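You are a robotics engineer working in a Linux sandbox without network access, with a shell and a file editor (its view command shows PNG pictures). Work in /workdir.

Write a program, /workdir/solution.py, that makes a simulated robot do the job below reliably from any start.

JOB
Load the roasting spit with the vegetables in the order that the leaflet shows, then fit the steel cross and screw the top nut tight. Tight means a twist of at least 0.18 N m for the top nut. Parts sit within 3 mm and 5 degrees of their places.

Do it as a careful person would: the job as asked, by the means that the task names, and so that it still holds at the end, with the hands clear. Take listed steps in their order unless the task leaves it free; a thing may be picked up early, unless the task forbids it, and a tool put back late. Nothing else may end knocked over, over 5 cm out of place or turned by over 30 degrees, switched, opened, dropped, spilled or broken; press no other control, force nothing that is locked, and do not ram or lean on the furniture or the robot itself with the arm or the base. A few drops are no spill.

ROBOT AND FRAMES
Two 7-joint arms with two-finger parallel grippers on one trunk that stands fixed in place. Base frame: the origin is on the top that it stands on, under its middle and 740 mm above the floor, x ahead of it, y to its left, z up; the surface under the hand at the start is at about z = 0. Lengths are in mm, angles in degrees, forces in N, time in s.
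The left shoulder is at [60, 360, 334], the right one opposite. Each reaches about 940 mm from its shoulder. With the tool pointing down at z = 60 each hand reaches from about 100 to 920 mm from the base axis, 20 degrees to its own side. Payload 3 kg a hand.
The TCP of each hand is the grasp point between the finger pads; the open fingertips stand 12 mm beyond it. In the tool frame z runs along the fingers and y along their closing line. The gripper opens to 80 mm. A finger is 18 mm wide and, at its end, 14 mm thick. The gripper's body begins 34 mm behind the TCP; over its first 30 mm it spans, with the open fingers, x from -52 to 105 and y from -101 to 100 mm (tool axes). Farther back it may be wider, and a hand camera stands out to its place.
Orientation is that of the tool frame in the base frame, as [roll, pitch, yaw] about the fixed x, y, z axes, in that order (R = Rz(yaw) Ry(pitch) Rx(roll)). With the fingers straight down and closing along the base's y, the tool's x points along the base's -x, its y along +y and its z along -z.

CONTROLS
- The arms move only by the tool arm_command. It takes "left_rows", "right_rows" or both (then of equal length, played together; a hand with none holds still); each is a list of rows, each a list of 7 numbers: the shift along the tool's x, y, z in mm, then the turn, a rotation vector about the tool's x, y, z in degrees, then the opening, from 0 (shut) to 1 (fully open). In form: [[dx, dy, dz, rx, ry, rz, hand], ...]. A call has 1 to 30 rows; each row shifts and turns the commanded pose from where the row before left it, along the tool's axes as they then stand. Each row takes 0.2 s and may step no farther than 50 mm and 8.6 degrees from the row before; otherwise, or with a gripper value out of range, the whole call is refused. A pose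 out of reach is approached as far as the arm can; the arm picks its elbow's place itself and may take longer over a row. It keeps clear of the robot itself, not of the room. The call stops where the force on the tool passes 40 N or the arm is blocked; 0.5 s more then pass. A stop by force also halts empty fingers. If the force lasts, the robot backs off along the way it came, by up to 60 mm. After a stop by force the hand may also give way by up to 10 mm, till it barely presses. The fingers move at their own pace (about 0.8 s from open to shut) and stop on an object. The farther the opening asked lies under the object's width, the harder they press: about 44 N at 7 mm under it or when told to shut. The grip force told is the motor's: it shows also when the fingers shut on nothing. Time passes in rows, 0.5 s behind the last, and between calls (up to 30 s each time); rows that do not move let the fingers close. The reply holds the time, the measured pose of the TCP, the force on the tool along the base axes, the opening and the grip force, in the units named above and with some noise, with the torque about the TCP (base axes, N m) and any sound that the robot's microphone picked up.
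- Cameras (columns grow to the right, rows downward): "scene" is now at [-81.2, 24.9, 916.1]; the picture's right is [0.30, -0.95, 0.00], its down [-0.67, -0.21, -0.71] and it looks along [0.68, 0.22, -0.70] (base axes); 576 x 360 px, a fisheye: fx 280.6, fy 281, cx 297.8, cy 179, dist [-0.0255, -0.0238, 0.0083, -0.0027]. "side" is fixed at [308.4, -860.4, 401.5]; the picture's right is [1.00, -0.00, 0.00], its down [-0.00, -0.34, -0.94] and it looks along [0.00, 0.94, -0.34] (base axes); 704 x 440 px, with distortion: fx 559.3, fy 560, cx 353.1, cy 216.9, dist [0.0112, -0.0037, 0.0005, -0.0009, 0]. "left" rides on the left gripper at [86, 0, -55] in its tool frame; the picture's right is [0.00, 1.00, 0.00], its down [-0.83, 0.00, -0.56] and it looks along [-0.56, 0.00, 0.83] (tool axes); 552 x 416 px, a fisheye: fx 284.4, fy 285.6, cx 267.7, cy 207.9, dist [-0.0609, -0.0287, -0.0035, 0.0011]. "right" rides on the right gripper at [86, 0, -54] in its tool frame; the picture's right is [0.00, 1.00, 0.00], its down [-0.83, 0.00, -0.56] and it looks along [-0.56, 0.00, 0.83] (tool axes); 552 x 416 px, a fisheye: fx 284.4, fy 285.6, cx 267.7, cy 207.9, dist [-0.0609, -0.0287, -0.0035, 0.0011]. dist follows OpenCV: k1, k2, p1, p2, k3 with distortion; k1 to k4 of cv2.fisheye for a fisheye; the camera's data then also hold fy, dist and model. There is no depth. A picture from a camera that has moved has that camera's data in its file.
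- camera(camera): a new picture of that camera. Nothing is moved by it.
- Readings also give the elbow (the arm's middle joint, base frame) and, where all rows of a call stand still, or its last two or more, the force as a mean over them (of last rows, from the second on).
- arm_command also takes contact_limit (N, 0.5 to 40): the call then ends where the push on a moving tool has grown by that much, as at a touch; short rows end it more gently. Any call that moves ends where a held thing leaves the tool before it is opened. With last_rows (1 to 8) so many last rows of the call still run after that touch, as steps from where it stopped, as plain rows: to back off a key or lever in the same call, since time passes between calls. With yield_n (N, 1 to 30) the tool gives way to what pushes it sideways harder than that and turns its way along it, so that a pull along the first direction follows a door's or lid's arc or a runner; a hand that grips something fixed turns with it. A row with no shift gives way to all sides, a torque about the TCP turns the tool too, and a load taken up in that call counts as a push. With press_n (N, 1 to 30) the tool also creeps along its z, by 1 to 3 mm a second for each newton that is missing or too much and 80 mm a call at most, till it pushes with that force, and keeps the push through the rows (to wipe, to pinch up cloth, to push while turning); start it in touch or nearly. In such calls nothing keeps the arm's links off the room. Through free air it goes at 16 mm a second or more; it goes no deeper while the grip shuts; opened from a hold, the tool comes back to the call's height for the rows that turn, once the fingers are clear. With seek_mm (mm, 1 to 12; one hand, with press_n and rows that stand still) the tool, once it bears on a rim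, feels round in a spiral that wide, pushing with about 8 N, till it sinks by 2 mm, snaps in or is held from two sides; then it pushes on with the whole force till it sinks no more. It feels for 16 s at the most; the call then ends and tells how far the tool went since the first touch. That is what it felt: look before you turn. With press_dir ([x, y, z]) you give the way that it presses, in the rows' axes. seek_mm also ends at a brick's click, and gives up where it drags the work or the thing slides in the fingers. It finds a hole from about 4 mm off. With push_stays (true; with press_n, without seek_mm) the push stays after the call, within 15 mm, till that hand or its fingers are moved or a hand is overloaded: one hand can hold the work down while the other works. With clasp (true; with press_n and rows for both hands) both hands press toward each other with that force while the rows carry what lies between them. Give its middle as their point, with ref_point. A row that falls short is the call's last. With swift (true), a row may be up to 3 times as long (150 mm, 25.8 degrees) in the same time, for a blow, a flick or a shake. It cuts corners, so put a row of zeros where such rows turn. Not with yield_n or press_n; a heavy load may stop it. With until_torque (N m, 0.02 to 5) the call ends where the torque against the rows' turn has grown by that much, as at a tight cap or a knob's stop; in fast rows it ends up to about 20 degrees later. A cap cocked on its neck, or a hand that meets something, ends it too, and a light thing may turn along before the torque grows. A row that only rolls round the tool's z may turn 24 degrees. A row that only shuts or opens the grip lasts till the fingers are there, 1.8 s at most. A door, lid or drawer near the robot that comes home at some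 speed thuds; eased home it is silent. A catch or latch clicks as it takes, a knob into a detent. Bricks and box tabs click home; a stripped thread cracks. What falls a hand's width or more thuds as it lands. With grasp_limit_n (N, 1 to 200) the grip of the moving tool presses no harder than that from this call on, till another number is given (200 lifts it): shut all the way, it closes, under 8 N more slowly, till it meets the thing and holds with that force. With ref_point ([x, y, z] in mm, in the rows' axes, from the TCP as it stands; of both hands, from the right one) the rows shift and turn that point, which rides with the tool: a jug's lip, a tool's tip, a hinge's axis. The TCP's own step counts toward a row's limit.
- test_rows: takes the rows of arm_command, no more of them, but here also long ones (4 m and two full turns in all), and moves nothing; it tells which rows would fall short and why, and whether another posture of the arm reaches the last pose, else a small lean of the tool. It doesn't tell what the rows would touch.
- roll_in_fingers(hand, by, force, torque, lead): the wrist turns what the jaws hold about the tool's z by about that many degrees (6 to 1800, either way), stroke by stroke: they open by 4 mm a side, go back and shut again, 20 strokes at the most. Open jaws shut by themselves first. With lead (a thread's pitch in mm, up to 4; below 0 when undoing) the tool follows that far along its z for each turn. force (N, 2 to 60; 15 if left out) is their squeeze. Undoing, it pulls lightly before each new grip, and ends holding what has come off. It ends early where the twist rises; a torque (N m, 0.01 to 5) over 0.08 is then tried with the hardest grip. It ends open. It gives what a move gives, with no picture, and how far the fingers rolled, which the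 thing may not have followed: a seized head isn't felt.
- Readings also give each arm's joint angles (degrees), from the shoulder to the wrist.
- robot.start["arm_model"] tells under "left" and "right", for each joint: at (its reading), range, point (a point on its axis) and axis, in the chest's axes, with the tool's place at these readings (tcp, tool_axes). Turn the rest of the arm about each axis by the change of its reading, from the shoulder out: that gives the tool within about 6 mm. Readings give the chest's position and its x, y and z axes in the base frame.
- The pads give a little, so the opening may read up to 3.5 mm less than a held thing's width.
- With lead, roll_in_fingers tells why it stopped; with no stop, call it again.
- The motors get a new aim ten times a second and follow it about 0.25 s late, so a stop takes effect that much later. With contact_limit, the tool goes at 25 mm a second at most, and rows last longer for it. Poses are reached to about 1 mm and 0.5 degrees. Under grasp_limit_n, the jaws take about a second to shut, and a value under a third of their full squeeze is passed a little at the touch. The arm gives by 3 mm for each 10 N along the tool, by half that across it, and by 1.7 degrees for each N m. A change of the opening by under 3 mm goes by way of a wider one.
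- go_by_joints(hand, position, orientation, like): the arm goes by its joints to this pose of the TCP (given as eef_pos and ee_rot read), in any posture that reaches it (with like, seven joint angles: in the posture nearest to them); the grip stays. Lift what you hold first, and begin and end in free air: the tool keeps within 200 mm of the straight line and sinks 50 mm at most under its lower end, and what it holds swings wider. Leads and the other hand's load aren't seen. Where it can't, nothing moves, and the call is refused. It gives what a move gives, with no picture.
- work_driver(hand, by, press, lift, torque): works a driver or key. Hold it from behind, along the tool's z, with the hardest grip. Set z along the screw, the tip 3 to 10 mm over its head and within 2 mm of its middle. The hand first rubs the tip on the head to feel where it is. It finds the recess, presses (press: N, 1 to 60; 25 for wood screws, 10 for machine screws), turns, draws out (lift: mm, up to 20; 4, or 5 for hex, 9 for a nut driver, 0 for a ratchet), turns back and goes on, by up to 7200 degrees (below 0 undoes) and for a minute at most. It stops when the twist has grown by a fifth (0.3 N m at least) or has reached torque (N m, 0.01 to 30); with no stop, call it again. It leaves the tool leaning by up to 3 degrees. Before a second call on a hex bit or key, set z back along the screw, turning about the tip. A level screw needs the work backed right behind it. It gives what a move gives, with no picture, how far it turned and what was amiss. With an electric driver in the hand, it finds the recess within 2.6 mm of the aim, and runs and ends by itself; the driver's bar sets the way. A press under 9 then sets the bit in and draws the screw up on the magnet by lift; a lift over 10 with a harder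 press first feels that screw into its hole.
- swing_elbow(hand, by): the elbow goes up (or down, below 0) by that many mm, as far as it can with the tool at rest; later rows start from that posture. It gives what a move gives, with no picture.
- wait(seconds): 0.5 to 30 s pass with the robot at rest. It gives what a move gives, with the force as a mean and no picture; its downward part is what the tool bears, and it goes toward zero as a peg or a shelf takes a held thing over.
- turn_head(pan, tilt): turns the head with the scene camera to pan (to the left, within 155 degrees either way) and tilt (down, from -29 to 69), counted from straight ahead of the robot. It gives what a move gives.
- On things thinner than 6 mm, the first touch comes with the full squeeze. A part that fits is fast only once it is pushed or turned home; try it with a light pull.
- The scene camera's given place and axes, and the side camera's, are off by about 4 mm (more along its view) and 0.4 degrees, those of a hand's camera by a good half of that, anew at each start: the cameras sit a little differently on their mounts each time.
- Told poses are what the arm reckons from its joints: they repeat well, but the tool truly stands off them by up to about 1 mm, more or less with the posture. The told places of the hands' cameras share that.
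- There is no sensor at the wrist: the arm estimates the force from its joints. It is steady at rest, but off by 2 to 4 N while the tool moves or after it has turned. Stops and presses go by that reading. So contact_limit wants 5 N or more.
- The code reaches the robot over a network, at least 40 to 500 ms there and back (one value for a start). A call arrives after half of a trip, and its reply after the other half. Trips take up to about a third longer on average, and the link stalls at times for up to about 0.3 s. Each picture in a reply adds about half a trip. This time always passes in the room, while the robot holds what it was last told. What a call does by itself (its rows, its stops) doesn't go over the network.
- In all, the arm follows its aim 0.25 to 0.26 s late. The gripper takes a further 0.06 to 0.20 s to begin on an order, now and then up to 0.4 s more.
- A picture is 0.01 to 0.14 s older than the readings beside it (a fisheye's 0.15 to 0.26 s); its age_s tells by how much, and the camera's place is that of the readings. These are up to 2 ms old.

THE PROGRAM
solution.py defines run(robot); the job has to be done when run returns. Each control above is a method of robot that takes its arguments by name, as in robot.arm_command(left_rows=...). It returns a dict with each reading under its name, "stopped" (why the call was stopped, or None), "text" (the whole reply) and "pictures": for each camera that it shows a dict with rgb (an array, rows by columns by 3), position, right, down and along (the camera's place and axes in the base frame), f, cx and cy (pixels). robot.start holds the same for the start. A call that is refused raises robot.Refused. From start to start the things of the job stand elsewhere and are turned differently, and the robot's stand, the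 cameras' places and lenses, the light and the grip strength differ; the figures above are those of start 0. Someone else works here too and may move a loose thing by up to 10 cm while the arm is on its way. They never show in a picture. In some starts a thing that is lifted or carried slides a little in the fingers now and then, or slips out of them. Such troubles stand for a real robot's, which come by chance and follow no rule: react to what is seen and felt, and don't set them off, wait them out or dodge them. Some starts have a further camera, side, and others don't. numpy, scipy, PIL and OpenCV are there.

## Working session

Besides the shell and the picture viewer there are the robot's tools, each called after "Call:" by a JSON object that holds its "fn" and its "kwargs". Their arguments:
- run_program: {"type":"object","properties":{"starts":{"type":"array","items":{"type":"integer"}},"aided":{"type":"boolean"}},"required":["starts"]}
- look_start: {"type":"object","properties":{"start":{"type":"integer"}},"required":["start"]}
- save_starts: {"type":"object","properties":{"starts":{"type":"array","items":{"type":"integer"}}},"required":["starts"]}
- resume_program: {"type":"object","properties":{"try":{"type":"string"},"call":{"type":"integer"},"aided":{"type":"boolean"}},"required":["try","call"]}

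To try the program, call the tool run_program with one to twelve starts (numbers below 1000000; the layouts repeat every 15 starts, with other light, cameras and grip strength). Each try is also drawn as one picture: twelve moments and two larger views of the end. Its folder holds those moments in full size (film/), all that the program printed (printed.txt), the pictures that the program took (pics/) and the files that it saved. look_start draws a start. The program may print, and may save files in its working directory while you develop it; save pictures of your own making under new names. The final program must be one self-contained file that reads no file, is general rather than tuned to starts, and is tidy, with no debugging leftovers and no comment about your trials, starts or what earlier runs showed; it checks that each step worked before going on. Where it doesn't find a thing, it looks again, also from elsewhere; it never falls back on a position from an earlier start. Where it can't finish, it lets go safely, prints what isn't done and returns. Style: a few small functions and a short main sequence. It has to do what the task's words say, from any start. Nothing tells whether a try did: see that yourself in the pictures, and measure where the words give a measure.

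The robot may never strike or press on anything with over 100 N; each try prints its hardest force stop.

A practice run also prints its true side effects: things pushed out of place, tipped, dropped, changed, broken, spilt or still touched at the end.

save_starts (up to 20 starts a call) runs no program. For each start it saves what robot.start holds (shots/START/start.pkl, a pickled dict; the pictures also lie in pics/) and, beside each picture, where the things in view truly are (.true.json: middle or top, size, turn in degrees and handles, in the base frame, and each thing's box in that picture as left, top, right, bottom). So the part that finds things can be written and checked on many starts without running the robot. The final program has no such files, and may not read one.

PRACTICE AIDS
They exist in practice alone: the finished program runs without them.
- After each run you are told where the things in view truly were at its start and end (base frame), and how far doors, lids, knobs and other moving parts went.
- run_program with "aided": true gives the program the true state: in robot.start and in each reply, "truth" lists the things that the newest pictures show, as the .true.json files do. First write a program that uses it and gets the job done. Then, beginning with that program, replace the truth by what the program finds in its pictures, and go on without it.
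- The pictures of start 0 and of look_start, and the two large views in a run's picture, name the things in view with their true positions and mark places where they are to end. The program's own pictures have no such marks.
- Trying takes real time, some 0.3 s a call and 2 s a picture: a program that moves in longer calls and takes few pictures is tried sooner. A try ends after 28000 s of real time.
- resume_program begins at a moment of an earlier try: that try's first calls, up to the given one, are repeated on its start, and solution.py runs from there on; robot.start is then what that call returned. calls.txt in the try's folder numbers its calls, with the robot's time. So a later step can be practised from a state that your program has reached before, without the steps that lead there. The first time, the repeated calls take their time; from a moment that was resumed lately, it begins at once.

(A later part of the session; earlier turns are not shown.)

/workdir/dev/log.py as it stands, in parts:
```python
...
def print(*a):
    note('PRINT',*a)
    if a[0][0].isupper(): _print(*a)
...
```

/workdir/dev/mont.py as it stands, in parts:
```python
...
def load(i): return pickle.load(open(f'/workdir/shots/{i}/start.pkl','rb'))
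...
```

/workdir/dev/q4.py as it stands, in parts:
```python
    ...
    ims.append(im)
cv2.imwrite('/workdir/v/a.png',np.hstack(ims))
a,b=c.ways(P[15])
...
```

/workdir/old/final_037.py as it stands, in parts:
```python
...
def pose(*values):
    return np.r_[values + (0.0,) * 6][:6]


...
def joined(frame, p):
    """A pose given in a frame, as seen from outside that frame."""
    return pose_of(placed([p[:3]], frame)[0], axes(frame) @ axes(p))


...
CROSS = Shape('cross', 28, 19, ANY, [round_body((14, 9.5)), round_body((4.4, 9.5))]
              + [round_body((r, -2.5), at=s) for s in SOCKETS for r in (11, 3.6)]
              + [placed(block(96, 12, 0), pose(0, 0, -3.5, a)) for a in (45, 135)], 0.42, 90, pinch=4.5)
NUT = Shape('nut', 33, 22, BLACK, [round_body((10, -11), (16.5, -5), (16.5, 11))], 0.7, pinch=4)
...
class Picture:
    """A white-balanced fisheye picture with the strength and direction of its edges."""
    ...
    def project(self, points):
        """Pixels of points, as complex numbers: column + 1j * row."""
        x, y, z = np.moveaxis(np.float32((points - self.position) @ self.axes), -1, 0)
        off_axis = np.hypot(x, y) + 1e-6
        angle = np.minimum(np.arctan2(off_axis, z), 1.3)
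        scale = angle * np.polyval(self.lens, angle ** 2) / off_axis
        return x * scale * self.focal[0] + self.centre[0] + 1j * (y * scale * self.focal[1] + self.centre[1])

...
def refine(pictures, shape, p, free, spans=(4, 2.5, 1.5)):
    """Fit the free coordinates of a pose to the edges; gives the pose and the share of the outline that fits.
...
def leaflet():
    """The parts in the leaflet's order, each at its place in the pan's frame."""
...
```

Call:
{"fn": "run_program", "kwargs": {"starts": [96,97,98,99,100,101,102,103,104,105,106,107]}}

```text
start 96: the program ran to its end; ended at 1210 s after 597 calls; force stops 0; side effects: none; picture: runs/037_start96/film.png
truly, at the start (base frame, mm): spit pan middle [322.0, -35.0, 88.0], turned -87.0 degrees; post sleeve middle [392.0, -352.0, 101.0], turned -104.0 degrees; skewer middle [433.0, -192.0, 81.0], turned -104.0 degrees; new potato middle [181.0, 216.0, 27.0], turned -115.0 degrees; carrot chunk middle [247.0, 182.0, 22.0], turned -115.0 degrees; red onion middle [313.0, 147.0, 25.0], turned -115.0 degrees; skewer middle [423.0, -231.0, 81.0], turned -104.0 degrees; red onion middle [340.0, 218.0, 25.0], turned -35.0 degrees; carrot chunk middle [274.0, 253.0, 22.0], turned -35.0 degrees; new potato middle [209.0, 287.0, 27.0], turned -35.0 degrees; skewer middle [414.0, -270.0, 81.0], turned -104.0 degrees; new potato middle [247.0, 353.0, 27.0], turned 45.0 degrees; carrot chunk middle [312.0, 319.0, 22.0], turned 45.0 degrees; red onion middle [378.0, 284.0, 25.0], turned 45.0 degrees; skewer middle [404.0, -309.0, 81.0], turned -104.0 degrees; red onion middle [405.0, 356.0, 25.0], turned 125.0 degrees
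truly, at the end (base frame, mm): spit pan middle [322.0, -35.0, 88.0], turned -87.0 degrees; post sleeve middle [322.0, -34.0, 79.0], turned -102.0 degrees; skewer middle [361.0, 8.0, 87.0], turned -72.0 degrees; new potato middle [280.0, 4.0, 56.0], turned -73.0 degrees; carrot chunk middle [361.0, 9.0, 85.0], turned -157.0 degrees; red onion middle [361.0, 10.0, 54.0], turned -172.0 degrees; skewer middle [279.0, 4.0, 87.0], turned 3.0 degrees; red onion middle [284.0, -77.0, 54.0], turned -93.0 degrees; carrot chunk middle [280.0, 4.0, 89.0], turned 26.0 degrees; new potato middle [365.0, -73.0, 56.0], turned -77.0 degrees; skewer middle [284.0, -78.0, 87.0], turned -58.0 degrees; new potato middle [361.0, 8.0, 118.0], turned 48.0 degrees; carrot chunk middle [283.0, -78.0, 85.0], turned -27.0 degrees; red onion middle [366.0, -75.0, 120.0], turned 33.0 degrees; skewer middle [366.0, -73.0, 87.0], turned 37.0 degrees; red onion middle [280.0, 3.0, 120.0], turned 53.0 degrees
skewer: it slipped out of the fingers
Done: the spit is loaded and its nut is tight.

start 97: the program ran to its end; ended at 1463 s after 725 calls; force stops 0; side effects: none; picture: runs/037_start97/film.png
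truly, at the start (base frame, mm): spit pan middle [318.0, 265.0, 88.0], turned -92.0 degrees; post sleeve middle [431.0, -64.0, 101.0], turned -88.0 degrees; skewer middle [426.0, 102.0, 81.0], turned -88.0 degrees; new potato middle [228.0, 459.0, 27.0], turned -72.0 degrees; carrot chunk middle [300.0, 478.0, 22.0], turned -72.0 degrees; red onion middle [371.0, 498.0, 25.0], turned -72.0 degrees; skewer middle [428.0, 62.0, 81.0], turned -88.0 degrees; red onion middle [343.0, 568.0, 25.0], turned 8.0 degrees; carrot chunk middle [271.0, 549.0, 22.0], turned 8.0 degrees; new potato middle [200.0, 529.0, 27.0], turned 8.0 degrees; skewer middle [429.0, 22.0, 81.0], turned -88.0 degrees; new potato middle [183.0, 604.0, 27.0], turned 88.0 degrees; carrot chunk middle [254.0, 623.0, 22.0], turned 88.0 degrees; red onion middle [325.0, 643.0, 25.0], turned 88.0 degrees; skewer middle [431.0, -18.0, 81.0], turned -88.0 degrees; red onion middle [297.0, 713.0, 25.0], turned 168.0 degrees
truly, at the end (base frame, mm): spit pan middle [318.0, 265.0, 88.0], turned -92.0 degrees; post sleeve middle [318.0, 265.0, 79.0], turned -92.0 degrees; skewer middle [357.0, 222.0, 87.0], turned -138.0 degrees; new potato middle [275.0, 228.0, 118.0], turned 142.0 degrees; carrot chunk middle [357.0, 222.0, 89.0], turned -135.0 degrees; red onion middle [357.0, 221.0, 120.0], turned -118.0 degrees; skewer middle [275.0, 226.0, 87.0], turned -48.0 degrees; red onion middle [278.0, 308.0, 120.0], turned -10.0 degrees; carrot chunk middle [275.0, 226.0, 85.0], turned -167.0 degrees; new potato middle [360.0, 304.0, 118.0], turned -24.0 degrees; skewer middle [279.0, 308.0, 87.0], turned -3.0 degrees; new potato middle [358.0, 222.0, 56.0], turned -22.0 degrees; carrot chunk middle [279.0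, 308.0, 89.0], turned -23.0 degrees; red onion middle [275.0, 226.0, 54.0], turned -49.0 degrees; skewer middle [360.0, 304.0, 87.0], turned 13.0 degrees; red onion middle [361.0, 304.0, 54.0], turned -132.0 degrees
carrot: things are not where they were seen before
Done: the spit is loaded and its nut is tight.

start 98: the program ran to its end; ended at 1837 s after 1077 calls; force stops 0; side effects: none; picture: runs/037_start98/film.png
truly, at the start (base frame, mm): spit pan middle [278.0, 269.0, 88.0], turned -83.0 degrees; post sleeve middle [389.0, -53.0, 101.0], turned -106.0 degrees; skewer middle [437.0, 106.0, 81.0], turned -106.0 degrees; new potato middle [185.0, 478.0, 27.0], turned -89.0 degrees; carrot chunk middle [259.0, 476.0, 22.0], turned -89.0 degrees; red onion middle [333.0, 474.0, 25.0], turned -89.0 degrees; skewer middle [426.0, 67.0, 81.0], turned -106.0 degrees; red onion middle [326.0, 550.0, 25.0], turned -9.0 degrees; carrot chunk middle [252.0, 552.0, 22.0], turned -9.0 degrees; new potato middle [177.0, 554.0, 27.0], turned -9.0 degrees; skewer middle [415.0, 29.0, 81.0], turned -106.0 degrees; new potato middle [182.0, 630.0, 27.0], turned 71.0 degrees; carrot chunk middle [256.0, 628.0, 22.0], turned 71.0 degrees; red onion middle [330.0, 626.0, 25.0], turned 71.0 degrees; skewer middle [404.0, -9.0, 81.0], turned -106.0 degrees; red onion middle [323.0, 702.0, 25.0], turned 151.0 degrees
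truly, at the end (base frame, mm): spit pan middle [278.0, 269.0, 88.0], turned -83.0 degrees; post sleeve middle [278.0, 269.0, 79.0], turned -84.0 degrees; skewer middle [324.0, 233.0, 87.0], turned -53.0 degrees; new potato middle [313.0, 314.0, 118.0], turned -127.0 degrees; carrot chunk middle [324.0, 232.0, 89.0], turned -145.0 degrees; red onion middle [323.0, 233.0, 120.0], turned -126.0 degrees; skewer middle [242.0, 223.0, 87.0], turned -158.0 degrees; red onion middle [233.0, 305.0, 120.0], turned -106.0 degrees; carrot chunk middle [243.0, 224.0, 85.0], turned 162.0 degrees; new potato middle [241.0, 224.0, 118.0], turned 175.0 degrees; skewer middle [232.0, 305.0, 87.0], turned 7.0 degrees; new potato middle [324.0, 233.0, 56.0], turned -16.0 degrees; carrot chunk middle [233.0, 305.0, 89.0], turned 82.0 degrees; red onion middle [242.0, 224.0, 54.0], turned -61.0 degrees; skewer middle [314.0, 315.0, 87.0], turned -159.0 degrees; red onion middle [315.0, 315.0, 54.0], turned -133.0 degrees
sleeve: it slipped out of the fingers
onion: things are not where they were seen before
potato: it slipped out of the fingers
potato: something is in the way of the fingers
potato: the fingers missed it
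potato: it slipped out of the fingers
potato: it slipped out of the fingers
Done: the spit is loaded and its nut is tight.

start 99: the program ran to its end; ended at 1213 s after 639 calls; force stops 0; side effects: none; picture: runs/037_start99/film.png
truly, at the start (base frame, mm): spit pan middle [270.0, 177.0, 88.0], turned -81.0 degrees; post sleeve middle [395.0, -168.0, 101.0], turned -94.0 degrees; skewer middle [407.0, -3.0, 81.0], turned -94.0 degrees; new potato middle [205.0, 362.0, 27.0], turned -86.0 degrees; carrot chunk middle [279.0, 365.0, 22.0], turned -86.0 degrees; red onion middle [353.0, 368.0, 25.0], turned -86.0 degrees; skewer middle [405.0, -43.0, 81.0], turned -94.0 degrees; red onion middle [341.0, 443.0, 25.0], turned -6.0 degrees; carrot chunk middle [267.0, 440.0, 22.0], turned -6.0 degrees; new potato middle [193.0, 438.0, 27.0], turned -6.0 degrees; skewer middle [402.0, -83.0, 81.0], turned -94.0 degrees; new potato middle [193.0, 514.0, 27.0], turned 74.0 degrees; carrot chunk middle [267.0, 517.0, 22.0], turned 74.0 degrees; red onion middle [341.0, 519.0, 25.0], turned 74.0 degrees; skewer middle [399.0, -123.0, 81.0], turned -94.0 degrees; red onion middle [329.0, 595.0, 25.0], turned 154.0 degrees
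truly, at the end (base frame, mm): spit pan middle [270.0, 177.0, 88.0], turned -81.0 degrees; post sleeve middle [269.0, 177.0, 79.0], turned -96.0 degrees; skewer middle [316.0, 143.0, 87.0], turned 39.0 degrees; new potato middle [224.0, 211.0, 56.0], turned 104.0 degrees; carrot chunk middle [223.0, 212.0, 89.0], turned -77.0 degrees; red onion middle [223.0, 212.0, 120.0], turned 132.0 degrees; skewer middle [223.0, 212.0, 87.0], turned 8.0 degrees; red onion middle [316.0, 143.0, 120.0], turned -41.0 degrees; carrot chunk middle [317.0, 143.0, 89.0], turned -57.0 degrees; new potato middle [235.0, 132.0, 118.0], turned -120.0 degrees; skewer middle [304.0, 224.0, 87.0], turned -37.0 degrees; new potato middle [305.0, 224.0, 118.0], turned 68.0 degrees; carrot chunk middle [237.0, 130.0, 85.0], turned -93.0 degrees; red onion middle [236.0, 130.0, 54.0], turned -83.0 degrees; skewer middle [235.0, 131.0, 87.0], turned 24.0 degrees; red onion middle [305.0, 225.0, 54.0], turned 119.0 degrees
Done: the spit is loaded and its nut is tight.

start 100: the program ran to its end; ended at 1253 s after 682 calls; force stops 0; side effects: none; picture: runs/037_start100/film.png
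truly, at the start (base frame, mm): spit pan middle [299.0, -22.0, 88.0], turned -105.0 degrees; post sleeve middle [394.0, -362.0, 101.0], turned -97.0 degrees; skewer middle [415.0, -198.0, 81.0], turned -97.0 degrees; new potato middle [266.0, 194.0, 27.0], turned -80.0 degrees; carrot chunk middle [339.0, 203.0, 22.0], turned -80.0 degrees; red onion middle [413.0, 213.0, 25.0], turned -80.0 degrees; skewer middle [410.0, -237.0, 81.0], turned -97.0 degrees; red onion middle [394.0, 287.0, 25.0], turned 0.0 degrees; carrot chunk middle [320.0, 277.0, 22.0], turned 0.0 degrees; new potato middle [247.0, 267.0, 27.0], turned 0.0 degrees; skewer middle [406.0, -277.0, 81.0], turned -97.0 degrees; new potato middle [239.0, 343.0, 27.0], turned 80.0 degrees; carrot chunk middle [313.0, 353.0, 22.0], turned 80.0 degrees; red onion middle [386.0, 363.0, 25.0], turned 80.0 degrees; skewer middle [401.0, -317.0, 81.0], turned -97.0 degrees; red onion middle [367.0, 437.0, 25.0], turned 160.0 degrees
truly, at the end (base frame, mm): spit pan middle [299.0, -22.0, 88.0], turned -105.0 degrees; post sleeve middle [300.0, -22.0, 79.0], turned -76.0 degrees; skewer middle [350.0, 6.0, 87.0], turned -91.0 degrees; new potato middle [271.0, 28.0, 56.0], turned -22.0 degrees; carrot chunk middle [351.0, 7.0, 85.0], turned -140.0 degrees; red onion middle [350.0, 6.0, 54.0], turned 158.0 degrees; skewer middle [271.0, 28.0, 87.0], turned -16.0 degrees; red onion middle [250.0, -51.0, 54.0], turned -123.0 degrees; carrot chunk middle [272.0, 27.0, 89.0], turned 30.0 degrees; new potato middle [329.0, -72.0, 56.0], turned -15.0 degrees; skewer middle [250.0, -51.0, 87.0], turned -61.0 degrees; new potato middle [351.0, 7.0, 118.0], turned -26.0 degrees; carrot chunk middle [250.0,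 -51.0, 85.0], turned -35.0 degrees; red onion middle [271.0, 27.0, 120.0], turned 64.0 degrees; skewer middle [328.0, -73.0, 87.0], turned -16.0 degrees; red onion middle [329.0, -73.0, 120.0], turned 97.0 degrees
nut: things are not where they were seen before
nut: things are not where they were seen before
Done: the spit is loaded and its nut is tight.

start 101: the program ran to its end; ended at 1162 s after 614 calls; force stops 0; side effects: none; picture: runs/037_start101/film.png
truly, at the start (base frame, mm): spit pan middle [320.0, -4.0, 88.0], turned -88.0 degrees; post sleeve middle [430.0, -340.0, 101.0], turned -87.0 degrees; skewer middle [423.0, -175.0, 81.0], turned -87.0 degrees; new potato middle [263.0, 180.0, 27.0], turned -79.0 degrees; carrot chunk middle [336.0, 191.0, 22.0], turned -79.0 degrees; red onion middle [410.0, 202.0, 25.0], turned -79.0 degrees; skewer middle [425.0, -215.0, 81.0], turned -87.0 degrees; red onion middle [390.0, 276.0, 25.0], turned 1.0 degrees; carrot chunk middle [316.0, 265.0, 22.0], turned 1.0 degrees; new potato middle [243.0, 254.0, 27.0], turned 1.0 degrees; skewer middle [427.0, -255.0, 81.0], turned -87.0 degrees; new potato middle [235.0, 330.0, 27.0], turned 81.0 degrees; carrot chunk middle [308.0, 341.0, 22.0], turned 81.0 degrees; red onion middle [382.0, 351.0, 25.0], turned 81.0 degrees; skewer middle [429.0, -295.0, 81.0], turned -87.0 degrees; red onion middle [362.0, 425.0, 25.0], turned 161.0 degrees
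truly, at the end (base frame, mm): spit pan middle [320.0, -4.0, 88.0], turned -88.0 degrees; post sleeve middle [320.0, -5.0, 79.0], turned -72.0 degrees; skewer middle [359.0, 38.0, 87.0], turned -73.0 degrees; new potato middle [277.0, 35.0, 56.0], turned -2.0 degrees; carrot chunk middle [359.0, 38.0, 85.0], turned -109.0 degrees; red onion middle [358.0, 38.0, 54.0], turned 178.0 degrees; skewer middle [277.0, 35.0, 87.0], turned 2.0 degrees; red onion middle [281.0, -48.0, 54.0], turned -103.0 degrees; carrot chunk middle [278.0, 35.0, 89.0], turned 48.0 degrees; new potato middle [362.0, -43.0, 56.0], turned 2.0 degrees; skewer middle [280.0, -47.0, 87.0], turned -103.0 degrees; new potato middle [360.0, 39.0, 118.0], turned -7.0 degrees; carrot chunk middle [281.0, -46.0, 85.0], turned -20.0 degrees; red onion middle [277.0, 34.0, 120.0], turned 69.0 degrees; skewer middle [362.0, -44.0, 87.0], turned 2.0 degrees; red onion middle [362.0, -44.0, 120.0], turned 116.0 degrees
Done: the spit is loaded and its nut is tight.

start 102: the program ran to its end; ended at 1067 s after 617 calls; force stops 0; side effects: none; picture: runs/037_start102/film.png
truly, at the start (base frame, mm): spit pan middle [313.0, 89.0, 88.0], turned -99.0 degrees; post sleeve middle [420.0, -246.0, 101.0], turned -100.0 degrees; skewer middle [450.0, -83.0, 81.0], turned -100.0 degrees; new potato middle [241.0, 283.0, 27.0], turned -83.0 degrees; carrot chunk middle [315.0, 289.0, 22.0], turned -83.0 degrees; red onion middle [389.0, 295.0, 25.0], turned -83.0 degrees; skewer middle [443.0, -123.0, 81.0], turned -100.0 degrees; red onion middle [374.0, 369.0, 25.0], turned -3.0 degrees; carrot chunk middle [300.0, 364.0, 22.0], turned -3.0 degrees; new potato middle [226.0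, 358.0, 27.0], turned -3.0 degrees; skewer middle [436.0, -162.0, 81.0], turned -100.0 degrees; new potato middle [223.0, 434.0, 27.0], turned 77.0 degrees; carrot chunk middle [297.0, 440.0, 22.0], turned 77.0 degrees; red onion middle [370.0, 446.0, 25.0], turned 77.0 degrees; skewer middle [430.0, -201.0, 81.0], turned -100.0 degrees; red onion middle [355.0, 520.0, 25.0], turned 157.0 degrees
truly, at the end (base frame, mm): spit pan middle [313.0, 89.0, 88.0], turned -100.0 degrees; post sleeve middle [313.0, 89.0, 79.0], turned -100.0 degrees; skewer middle [266.0, 56.0, 87.0], turned -85.0 degrees; new potato middle [279.0, 136.0, 56.0], turned -89.0 degrees; carrot chunk middle [360.0, 123.0, 85.0], turned -77.0 degrees; red onion middle [265.0, 56.0, 54.0], turned 160.0 degrees; skewer middle [360.0, 123.0, 87.0], turned -56.0 degrees; red onion middle [347.0, 43.0, 120.0], turned -42.0 degrees; carrot chunk middle [279.0, 136.0, 89.0], turned -13.0 degrees; new potato middle [347.0, 43.0, 56.0], turned -73.0 degrees; skewer middle [280.0, 136.0, 87.0], turned -10.0 degrees; new potato middle [267.0, 57.0, 118.0], turned -40.0 degrees; carrot chunk middle [347.0, 43.0, 89.0], turned 4.0 degrees; red onion middle [280.0, 136.0, 120.0], turned 67.0 degrees; skewer middle [347.0, 42.0, 87.0], turned -9.0 degrees; red onion middle [359.0, 122.0, 54.0], turned 46.0 degrees
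carrot: things are not where they were seen before
Done: the spit is loaded and its nut is tight.

start 103: the program ran to its end; ended at 1268 s after 591 calls; force stops 0; side effects: none; picture: runs/037_start103/film.png
truly, at the start (base frame, mm): spit pan middle [264.0, -7.0, 88.0], turned -89.0 degrees; post sleeve middle [404.0, -377.0, 101.0], turned -104.0 degrees; skewer middle [444.0, -216.0, 81.0], turned -104.0 degrees; new potato middle [238.0, 170.0, 27.0], turned -97.0 degrees; carrot chunk middle [311.0, 158.0, 22.0], turned -97.0 degrees; red onion middle [384.0, 146.0, 25.0], turned -97.0 degrees; skewer middle [435.0, -255.0, 81.0], turned -104.0 degrees; red onion middle [388.0, 222.0, 25.0], turned -17.0 degrees; carrot chunk middle [315.0, 234.0, 22.0], turned -17.0 degrees; new potato middle [242.0, 246.0, 27.0], turned -17.0 degrees; skewer middle [426.0, -294.0, 81.0], turned -104.0 degrees; new potato middle [257.0, 321.0, 27.0], turned 63.0 degrees; carrot chunk middle [330.0, 309.0, 22.0], turned 63.0 degrees; red onion middle [403.0, 296.0, 25.0], turned 63.0 degrees; skewer middle [416.0, -333.0, 81.0], turned -104.0 degrees; red onion middle [407.0, 373.0, 25.0], turned 143.0 degrees
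truly, at the end (base frame, mm): spit pan middle [264.0, -7.0, 88.0], turned -89.0 degrees; post sleeve middle [264.0, -7.0, 79.0], turned -59.0 degrees; skewer middle [304.0, 34.0, 87.0], turned -74.0 degrees; new potato middle [222.0, 33.0, 56.0], turned -98.0 degrees; carrot chunk middle [304.0, 34.0, 85.0], turned -169.0 degrees; red onion middle [304.0, 35.0, 54.0], turned -168.0 degrees; skewer middle [222.0, 33.0, 87.0], turned 1.0 degrees; red onion middle [224.0, -50.0, 54.0], turned -91.0 degrees; carrot chunk middle [222.0, 33.0, 89.0], turned 25.0 degrees; new potato middle [306.0, -47.0, 56.0], turned -2.0 degrees; skewer middle [224.0, -49.0, 87.0], turned -45.0 degrees; new potato middle [304.0, 34.0, 118.0], turned -12.0 degrees; carrot chunk middle [224.0, -50.0, 85.0], turned -22.0 degrees; red onion middle [222.0, 33.0, 120.0], turned 79.0 degrees; skewer middle [306.0, -48.0, 87.0], turned 0.0 degrees; red onion middle [306.0, -49.0, 120.0], turned 114.0 degrees
Done: the spit is loaded and its nut is tight.

start 104: the program ran to its end; ended at 1620 s after 1020 calls; force stops 0; side effects: none; picture: runs/037_start104/film.png
truly, at the start (base frame, mm): spit pan middle [275.0, -15.0, 88.0], turned -100.0 degrees; post sleeve middle [406.0, -389.0, 101.0], turned -87.0 degrees; skewer middle [399.0, -223.0, 81.0], turned -87.0 degrees; new potato middle [219.0, 187.0, 27.0], turned -96.0 degrees; carrot chunk middle [292.0, 176.0, 22.0], turned -96.0 degrees; red onion middle [365.0, 165.0, 25.0], turned -96.0 degrees; skewer middle [401.0, -263.0, 81.0], turned -87.0 degrees; red onion middle [367.0, 241.0, 25.0], turned -16.0 degrees; carrot chunk middle [294.0, 252.0, 22.0], turned -16.0 degrees; new potato middle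 [221.0, 263.0, 27.0], turned -16.0 degrees; skewer middle [403.0, -303.0, 81.0], turned -87.0 degrees; new potato middle [235.0, 338.0, 27.0], turned 64.0 degrees; carrot chunk middle [309.0, 327.0, 22.0], turned 64.0 degrees; red onion middle [382.0, 316.0, 25.0], turned 64.0 degrees; skewer middle [405.0, -343.0, 81.0], turned -87.0 degrees; red onion middle [384.0, 392.0, 25.0], turned 144.0 degrees
truly, at the end (base frame, mm): spit pan middle [275.0, -15.0, 88.0], turned -100.0 degrees; post sleeve middle [276.0, -15.0, 79.0], turned -55.0 degrees; skewer middle [323.0, 18.0, 87.0], turned -85.0 degrees; new potato middle [242.0, 34.0, 56.0], turned -90.0 degrees; carrot chunk middle [324.0, 18.0, 85.0], turned -167.0 degrees; red onion middle [324.0, 18.0, 54.0], turned -179.0 degrees; skewer middle [242.0, 32.0, 87.0], turned -11.0 degrees; red onion middle [229.0, -48.0, 54.0], turned -148.0 degrees; carrot chunk middle [242.0, 33.0, 89.0], turned 15.0 degrees; new potato middle [308.0, -62.0, 56.0], turned -12.0 degrees; skewer middle [228.0, -48.0, 87.0], turned -70.0 degrees; new potato middle [324.0, 18.0, 118.0], turned -10.0 degrees; carrot chunk middle [229.0, -48.0, 85.0], turned -31.0 degrees; red onion middle [309.0, -63.0, 120.0], turned 40.0 degrees; skewer middle [309.0, -63.0, 87.0], turned 5.0 degrees; red onion middle [243.0, 31.0, 120.0], turned 136.0 degrees
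onion: things are not where they were seen before
carrot: it slipped out of the fingers
potato: it slipped out of the fingers
potato: it slipped out of the fingers
potato: it slipped out of the fingers
nut: it slipped out of the fingers
nut: it does not go home
nut: it does not go home
nut: it does not go home
nut: it does not go home
nut: it does not go home
nut: it does not go home
nut: it does not go home
nut: it does not go home
nut: it fell off the post
Stopped: no nut is to be found within reach. Not fitted: nut

start 105: the program ran to its end; ended at 1185 s after 590 calls; force stops 0; side effects: none; picture: runs/037_start105/film.png
truly, at the start (base frame, mm): spit pan middle [282.0, -10.0, 88.0], turned -91.0 degrees; post sleeve middle [427.0, -395.0, 101.0], turned -88.0 degrees; skewer middle [423.0, -229.0, 81.0], turned -88.0 degrees; new potato middle [190.0, 220.0, 27.0], turned -108.0 degrees; carrot chunk middle [259.0, 194.0, 22.0], turned -108.0 degrees; red onion middle [329.0, 168.0, 25.0], turned -108.0 degrees; skewer middle [424.0, -269.0, 81.0], turned -88.0 degrees; red onion middle [347.0, 242.0, 25.0], turned -28.0 degrees; carrot chunk middle [278.0, 268.0, 22.0], turned -28.0 degrees; new potato middle [208.0, 294.0, 27.0], turned -28.0 degrees; skewer middle [425.0, -309.0, 81.0], turned -88.0 degrees; new potato middle [238.0, 365.0, 27.0], turned 52.0 degrees; carrot chunk middle [307.0, 338.0, 22.0], turned 52.0 degrees; red onion middle [376.0, 312.0, 25.0], turned 52.0 degrees; skewer middle [427.0, -349.0, 81.0], turned -88.0 degrees; red onion middle [395.0, 386.0, 25.0], turned 132.0 degrees
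truly, at the end (base frame, mm): spit pan middle [282.0, -10.0, 88.0], turned -91.0 degrees; post sleeve middle [281.0, -11.0, 79.0], turned -61.0 degrees; skewer middle [324.0, 30.0, 87.0], turned -105.0 degrees; new potato middle [243.0, 32.0, 56.0], turned -94.0 degrees; carrot chunk middle [324.0, 30.0, 85.0], turned -155.0 degrees; red onion middle [325.0, 29.0, 54.0], turned 175.0 degrees; skewer middle [242.0, 31.0, 87.0], turned -60.0 degrees; red onion middle [242.0, 31.0, 120.0], turned 17.0 degrees; carrot chunk middle [242.0, 31.0, 89.0], turned -16.0 degrees; new potato middle [323.0, -51.0, 56.0], turned -27.0 degrees; skewer middle [240.0, -51.0, 87.0], turned -104.0 degrees; new potato middle [323.0, 29.0, 118.0], turned 126.0 degrees; carrot chunk middle [241.0, -51.0, 85.0], turned -23.0 degrees; red onion middle [323.0, -53.0, 120.0], turned 36.0 degrees; skewer middle [322.0, -52.0, 87.0], turned 14.0 degrees; red onion middle [239.0, -51.0, 54.0], turned 58.0 degrees
Done: the spit is loaded and its nut is tight.

start 106: the program ran to its end; ended at 1129 s after 648 calls; force stops 0; side effects: none; picture: runs/037_start106/film.png
truly, at the start (base frame, mm): spit pan middle [271.0, -24.0, 88.0], turned -99.0 degrees; post sleeve middle [389.0, -399.0, 101.0], turned -97.0 degrees; skewer middle [410.0, -235.0, 81.0], turned -97.0 degrees; new potato middle [177.0, 232.0, 27.0], turned -114.0 degrees; carrot chunk middle [244.0, 200.0, 22.0], turned -114.0 degrees; red onion middle [311.0, 168.0, 25.0], turned -114.0 degrees; skewer middle [405.0, -275.0, 81.0], turned -97.0 degrees; red onion middle [335.0, 240.0, 25.0], turned -34.0 degrees; carrot chunk middle [269.0, 272.0, 22.0], turned -34.0 degrees; new potato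 middle [202.0, 304.0, 27.0], turned -34.0 degrees; skewer middle [401.0, -314.0, 81.0], turned -97.0 degrees; new potato middle [238.0, 372.0, 27.0], turned 46.0 degrees; carrot chunk middle [305.0, 339.0, 22.0], turned 46.0 degrees; red onion middle [371.0, 307.0, 25.0], turned 46.0 degrees; skewer middle [396.0, -354.0, 81.0], turned -97.0 degrees; red onion middle [396.0, 379.0, 25.0], turned 126.0 degrees
truly, at the end (base frame, mm): spit pan middle [271.0, -24.0, 88.0], turned -99.0 degrees; post sleeve middle [271.0, -25.0, 79.0], turned -55.0 degrees; skewer middle [318.0, 9.0, 87.0], turned -126.0 degrees; new potato middle [237.0, 24.0, 56.0], turned -167.0 degrees; carrot chunk middle [317.0, 9.0, 85.0], turned -165.0 degrees; red onion middle [319.0, 10.0, 54.0], turned 179.0 degrees; skewer middle [237.0, 23.0, 87.0], turned -70.0 degrees; red onion middle [225.0, -57.0, 54.0], turned -115.0 degrees; carrot chunk middle [238.0, 22.0, 89.0], turned 12.0 degrees; new potato middle [304.0, -71.0, 56.0], turned -54.0 degrees; skewer middle [224.0, -58.0, 87.0], turned -114.0 degrees; new potato middle [317.0, 9.0, 118.0], turned 112.0 degrees; carrot chunk middle [224.0, -57.0, 85.0], turned -34.0 degrees; red onion middle [304.0, -72.0, 120.0], turned 13.0 degrees; skewer middle [305.0, -72.0, 87.0], turned 52.0 degrees; red onion middle [236.0, 23.0, 120.0], turned 43.0 degrees
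skewer: it slipped out of the fingers
potato: it slipped out of the fingers
Done: the spit is loaded and its nut is tight.

start 107: the program ran to its end; ended at 1157 s after 604 calls; force stops 0; side effects: none; picture: runs/037_start107/film.png
truly, at the start (base frame, mm): spit pan middle [342.0, -23.0, 88.0], turned -88.0 degrees; post sleeve middle [405.0, -348.0, 101.0], turned -100.0 degrees; skewer middle [435.0, -185.0, 81.0], turned -100.0 degrees; new potato middle [240.0, 178.0, 27.0], turned -99.0 degrees; carrot chunk middle [313.0, 163.0, 22.0], turned -99.0 degrees; red onion middle [386.0, 148.0, 25.0], turned -99.0 degrees; skewer middle [428.0, -225.0, 81.0], turned -100.0 degrees; red onion middle [392.0, 224.0, 25.0], turned -19.0 degrees; carrot chunk middle [319.0, 239.0, 22.0], turned -19.0 degrees; new potato middle [247.0, 253.0, 27.0], turned -19.0 degrees; skewer middle [421.0, -264.0, 81.0], turned -100.0 degrees; new potato middle [265.0, 328.0, 27.0], turned 61.0 degrees; carrot chunk middle [337.0, 313.0, 22.0], turned 61.0 degrees; red onion middle [410.0, 298.0, 25.0], turned 61.0 degrees; skewer middle [414.0, -304.0, 81.0], turned -100.0 degrees; red onion middle [416.0, 374.0, 25.0], turned 141.0 degrees
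truly, at the end (base frame, mm): spit pan middle [342.0, -23.0, 88.0], turned -88.0 degrees; post sleeve middle [342.0, -23.0, 79.0], turned -73.0 degrees; skewer middle [381.0, 19.0, 87.0], turned -73.0 degrees; new potato middle [300.0, 16.0, 56.0], turned -82.0 degrees; carrot chunk middle [381.0, 19.0, 85.0], turned -112.0 degrees; red onion middle [382.0, 19.0, 54.0], turned -172.0 degrees; skewer middle [299.0, 16.0, 87.0], turned 2.0 degrees; red onion middle [303.0, -67.0, 54.0], turned -91.0 degrees; carrot chunk middle [300.0, 17.0, 89.0], turned 24.0 degrees; new potato middle [385.0, -62.0, 56.0], turned -3.0 degrees; skewer middle [303.0, -66.0, 87.0], turned -57.0 degrees; new potato middle [382.0, 20.0, 118.0], turned -11.0 degrees; carrot chunk middle [303.0, -65.0, 85.0], turned -27.0 degrees; red onion middle [384.0, -63.0, 120.0], turned 49.0 degrees; skewer middle [384.0, -63.0, 87.0], turned 2.0 degrees; red onion middle [299.0, 16.0, 120.0], turned 159.0 degrees
Done: the spit is loaded and its nut is tight.
```

```bash
cd /workdir; cat > dev/q6.py <<'E'
import sys,os,json,glob
from PIL import Image
exec(open('/workdir/old/final_037.py').read())
def pic(f):
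    d=json.load(open(f)); d['rgb']=np.array(Image.open(f[:-4]+'png').convert('RGB')); return Picture(d)
PANS={96:(322,-35,-87),97:(318,265,-92),98:(278,269,-83),99:(270,177,-81),100:(299,-22,-105),101:(320,-4,-88),102:(313,89,-100),103:(264,-7,-89),104:(275,-15,-100),105:(282,-10,-91),106:(271,-24,-99),107:(342,-23,-88)}
ims=[]; P=leaflet()
for s,(x,y,a) in PANS.items():
    fs=sorted(glob.glob(f'/workdir/runs/037_start{s}/pics/*.json'),key=lambda f:int(f.split('/')[-1].split('_')[0])); p=pic(fs[-1]); pan=pose(x,y,0,a+90)
    c,qc=refine([p],CROSS,joined(pan,P[-2].pose),range(6),(6,4,2.5,1.5)); n,qn=refine([p],NUT,joined(pan,P[-1].pose),(Z,),(6,4,2.5,1.5))
    print(s,fs[-1].split('/')[-1],'cross off',(c-joined(pan,P[-2].pose)).round(1),round(qc,2),'nut dz',(n-joined(pan,P[-1].pose))[Z].round(1),round(qn,2))
    im=np.uint8(np.clip(p.rgb,0,1.2)**.7*210)[...,::-1]; z=p.project(np.array([[x,y,130.]]))[0]
    im=cv2.resize(cv2.getRectSubPix(np.ascontiguousarray(im),(300,270),(float(np.clip(z.real,150,400)),float(np.clip(z.imag,135,280)))),(400,360)); cv2.putText(im,str(s),(5,22),0,.8,(0,255,255),2); ims.append(im)
cv2.imwrite('/workdir/v/a.png',np.vstack([np.hstack(ims[i:i+4]) for i in(0,4,8)]))
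E
python dev/q6.py; python - <<E
import json,glob,numpy as np
for f in sorted(glob.glob('runs/037_start104/pics/*.json'),key=lambda f:int(f.split('/')[-1].split('_')[0]))[-62:]:
    d=json.load(open(f)); p=np.array(d['position']); a=np.array(d['along'])
    print(f.split('/')[-1][:-5],p.round(),(p-a*p[2]/a[2])[:2].round(),end=' | ')
E
```

```text
96 651_left.json cross off [ 0.3  0.1 -3.2 -0.2 -0.4  0.4] 0.5 nut dz -4.0 0.74
97 780_right.json cross off [ 0.   2.7 -4.8 -1.   0.1 -0.1] 0.41 nut dz -3.0 0.74
98 1139_right.json cross off [ 1.6  3.  -6.9 -0.3  0.  -0.5] 0.45 nut dz -5.3 0.23
99 692_right.json cross off [-0.   1.7 -0.7 -0.2 -0.3 -0.3] 0.55 nut dz -0.5 0.86
100 737_right.json cross off [ 2.6 -5.8  3.2 -0.4  0.2 -0.4] 0.53 nut dz -1.9 0.25
101 667_left.json cross off [-1.8  4.   4.4 -1.   0.8  4.1] 0.37 nut dz -3.1 0.23
102 668_right.json cross off [ 0.5 -0.9 -4.9  0.3  0.2  0.2] 0.49 nut dz -6.2 0.6
103 648_left.json cross off [ 0.7 -0.1  1.9  0.  -0.2 -0.1] 0.63 nut dz 1.6 0.66
104 1081_left.json cross off [-0.9  3.8  1.2 -3.4  1.3  0.1] 0.12 nut dz 0.0 0.0
105 644_left.json cross off [ 0.5 -1.4 -0.5  0.1 -0.1 -0.1] 0.59 nut dz -0.1 0.71
106 701_left.json cross off [-2.5  0.2 -0.4 -0.6 -0.7  0.6] 0.51 nut dz -2.5 0.31
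107 657_left.json cross off [-2.1  0.3 -1.3 -0.2 -0.5  0.1] 0.56 nut dz -2.5 0.38
651_right [121. -57. 280.] [311. -41.] | 664_left [376. 452. 279.] [498. 306.] | 667_left [308. 361. 144.] [393. 310.] | 678_left [261.   7. 261.] [ 363. -138.] | 687_left [248.  26. 280.] [ 357. -130.] | 691_left [ 361. -167.  280.] [ 323. -356.] | 695_left [ 248. -175.  134.] [ 263. -265.] | 704_left [292.  70. 273.] [ 259. -111.] | 710_left [295.  92. 279.] [262. -96.] | 715_left [ 369. -355.  247.] [  24. -330.] | 719_left [ 279. -227.   98.] [ 146. -264.] | 733_left [ 281. -149.  415.] [ 317. -248.] | 745_right [370. -25. 280.] [547. -89.] | 748_right [ 356. -136.  134.] [ 447. -136.] | 757_right [ 260. -101.  274.] [293.  84.] | 767_right [203. -64. 274.] [358.  43.] | 776_right [325. -87. 274.] [218.  66.] | 787_right [190.  -1. 274.] [375. -34.] | 806_right [ 421. -220.  280.] [343. -46.] | 809_right [ 305. -240.  135.] [ 304. -149.] | 818_right [359. -30. 274.] [176.   2.] | 827_right [345.  32. 274.] [191. -74.] | 839_right [ 261. -100.  274.] [294.  82.] | 848_right [206. -63. 274.] [360.  42.] | 868_right [ 497. -178.  281.] [ 315. -125.] | 871_right [501. -72. 136.] [409. -73.] | 880_right [326. -87. 274.] [220.  66.] | 884_right [251. -56. 451.] [334.  76.] | 888_right [176.  47. 280.] [363.  25.] | 892_right [371. -87. 279.] [280.  83.] | 895_right [379.  18. 280.] [197. -41.] | 899_right [326. -86. 274.] [220.  67.] | 903_right [326. -86. 288.] [229.  52.] | 911_right [352. -91. 280.] [218.  41.] | 914_right [381.  12. 279.] [197. -38.] | 918_right [ 249. -120.  278.] [299.  64.] | 921_right [269.  64. 416.] [376.  63.] | 925_right [215.  36. 416.] [290. 110.] | 929_right [115.  20. 358.] [289. 489.] | 932_right [ 217. -147.  439.] [ 216. -150.] | 935_right [242.  57. 416.]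 [342.  93.] | 948_left [109. -14. 439.] [105.  -8.] | 953_left [ 140. -225.  416.] [ 244. -223.] | 960_left [478.  74. 416.] [550. 149.] | 967_right [ 478. -103.  416.] [ 550. -178.] | 974_left [292. 346. 416.] [392. 376.] | 980_right [ 243. -383.  416.] [ 340. -347.] | 987_right [114.  20. 358.] [284. 486.] | 992_right [ 289. -176.  416.] [ 392. -176.] | 997_right [215.  35. 416.] [290. 111.] | 1007_left [ 84.  64. 416.] [160.  -9.] | 1018_right [112. -14. 440.] [110. -21.] | 1027_left [446.  58. 417.] [544.  92.] | 1034_right [ 539. -241.  440.] [ 536. -235.] | 1040_left [269. 345. 416.] [374. 346.] | 1046_right [ 297. -322.  439.] [ 294. -327.] | 1053_right [114.  20. 358.] [285. 485.] | 1056_right [ 216. -146.  440.] [ 216. -153.] | 1059_right [242.  57. 416.] [340.  91.] | 1071_left [108. -15. 440.] [107. -10.] | 1076_left [ 138. -225.  416.] [ 243. -225.] | 1081_left [478.  74. 416.] [552. 148.] | 
```

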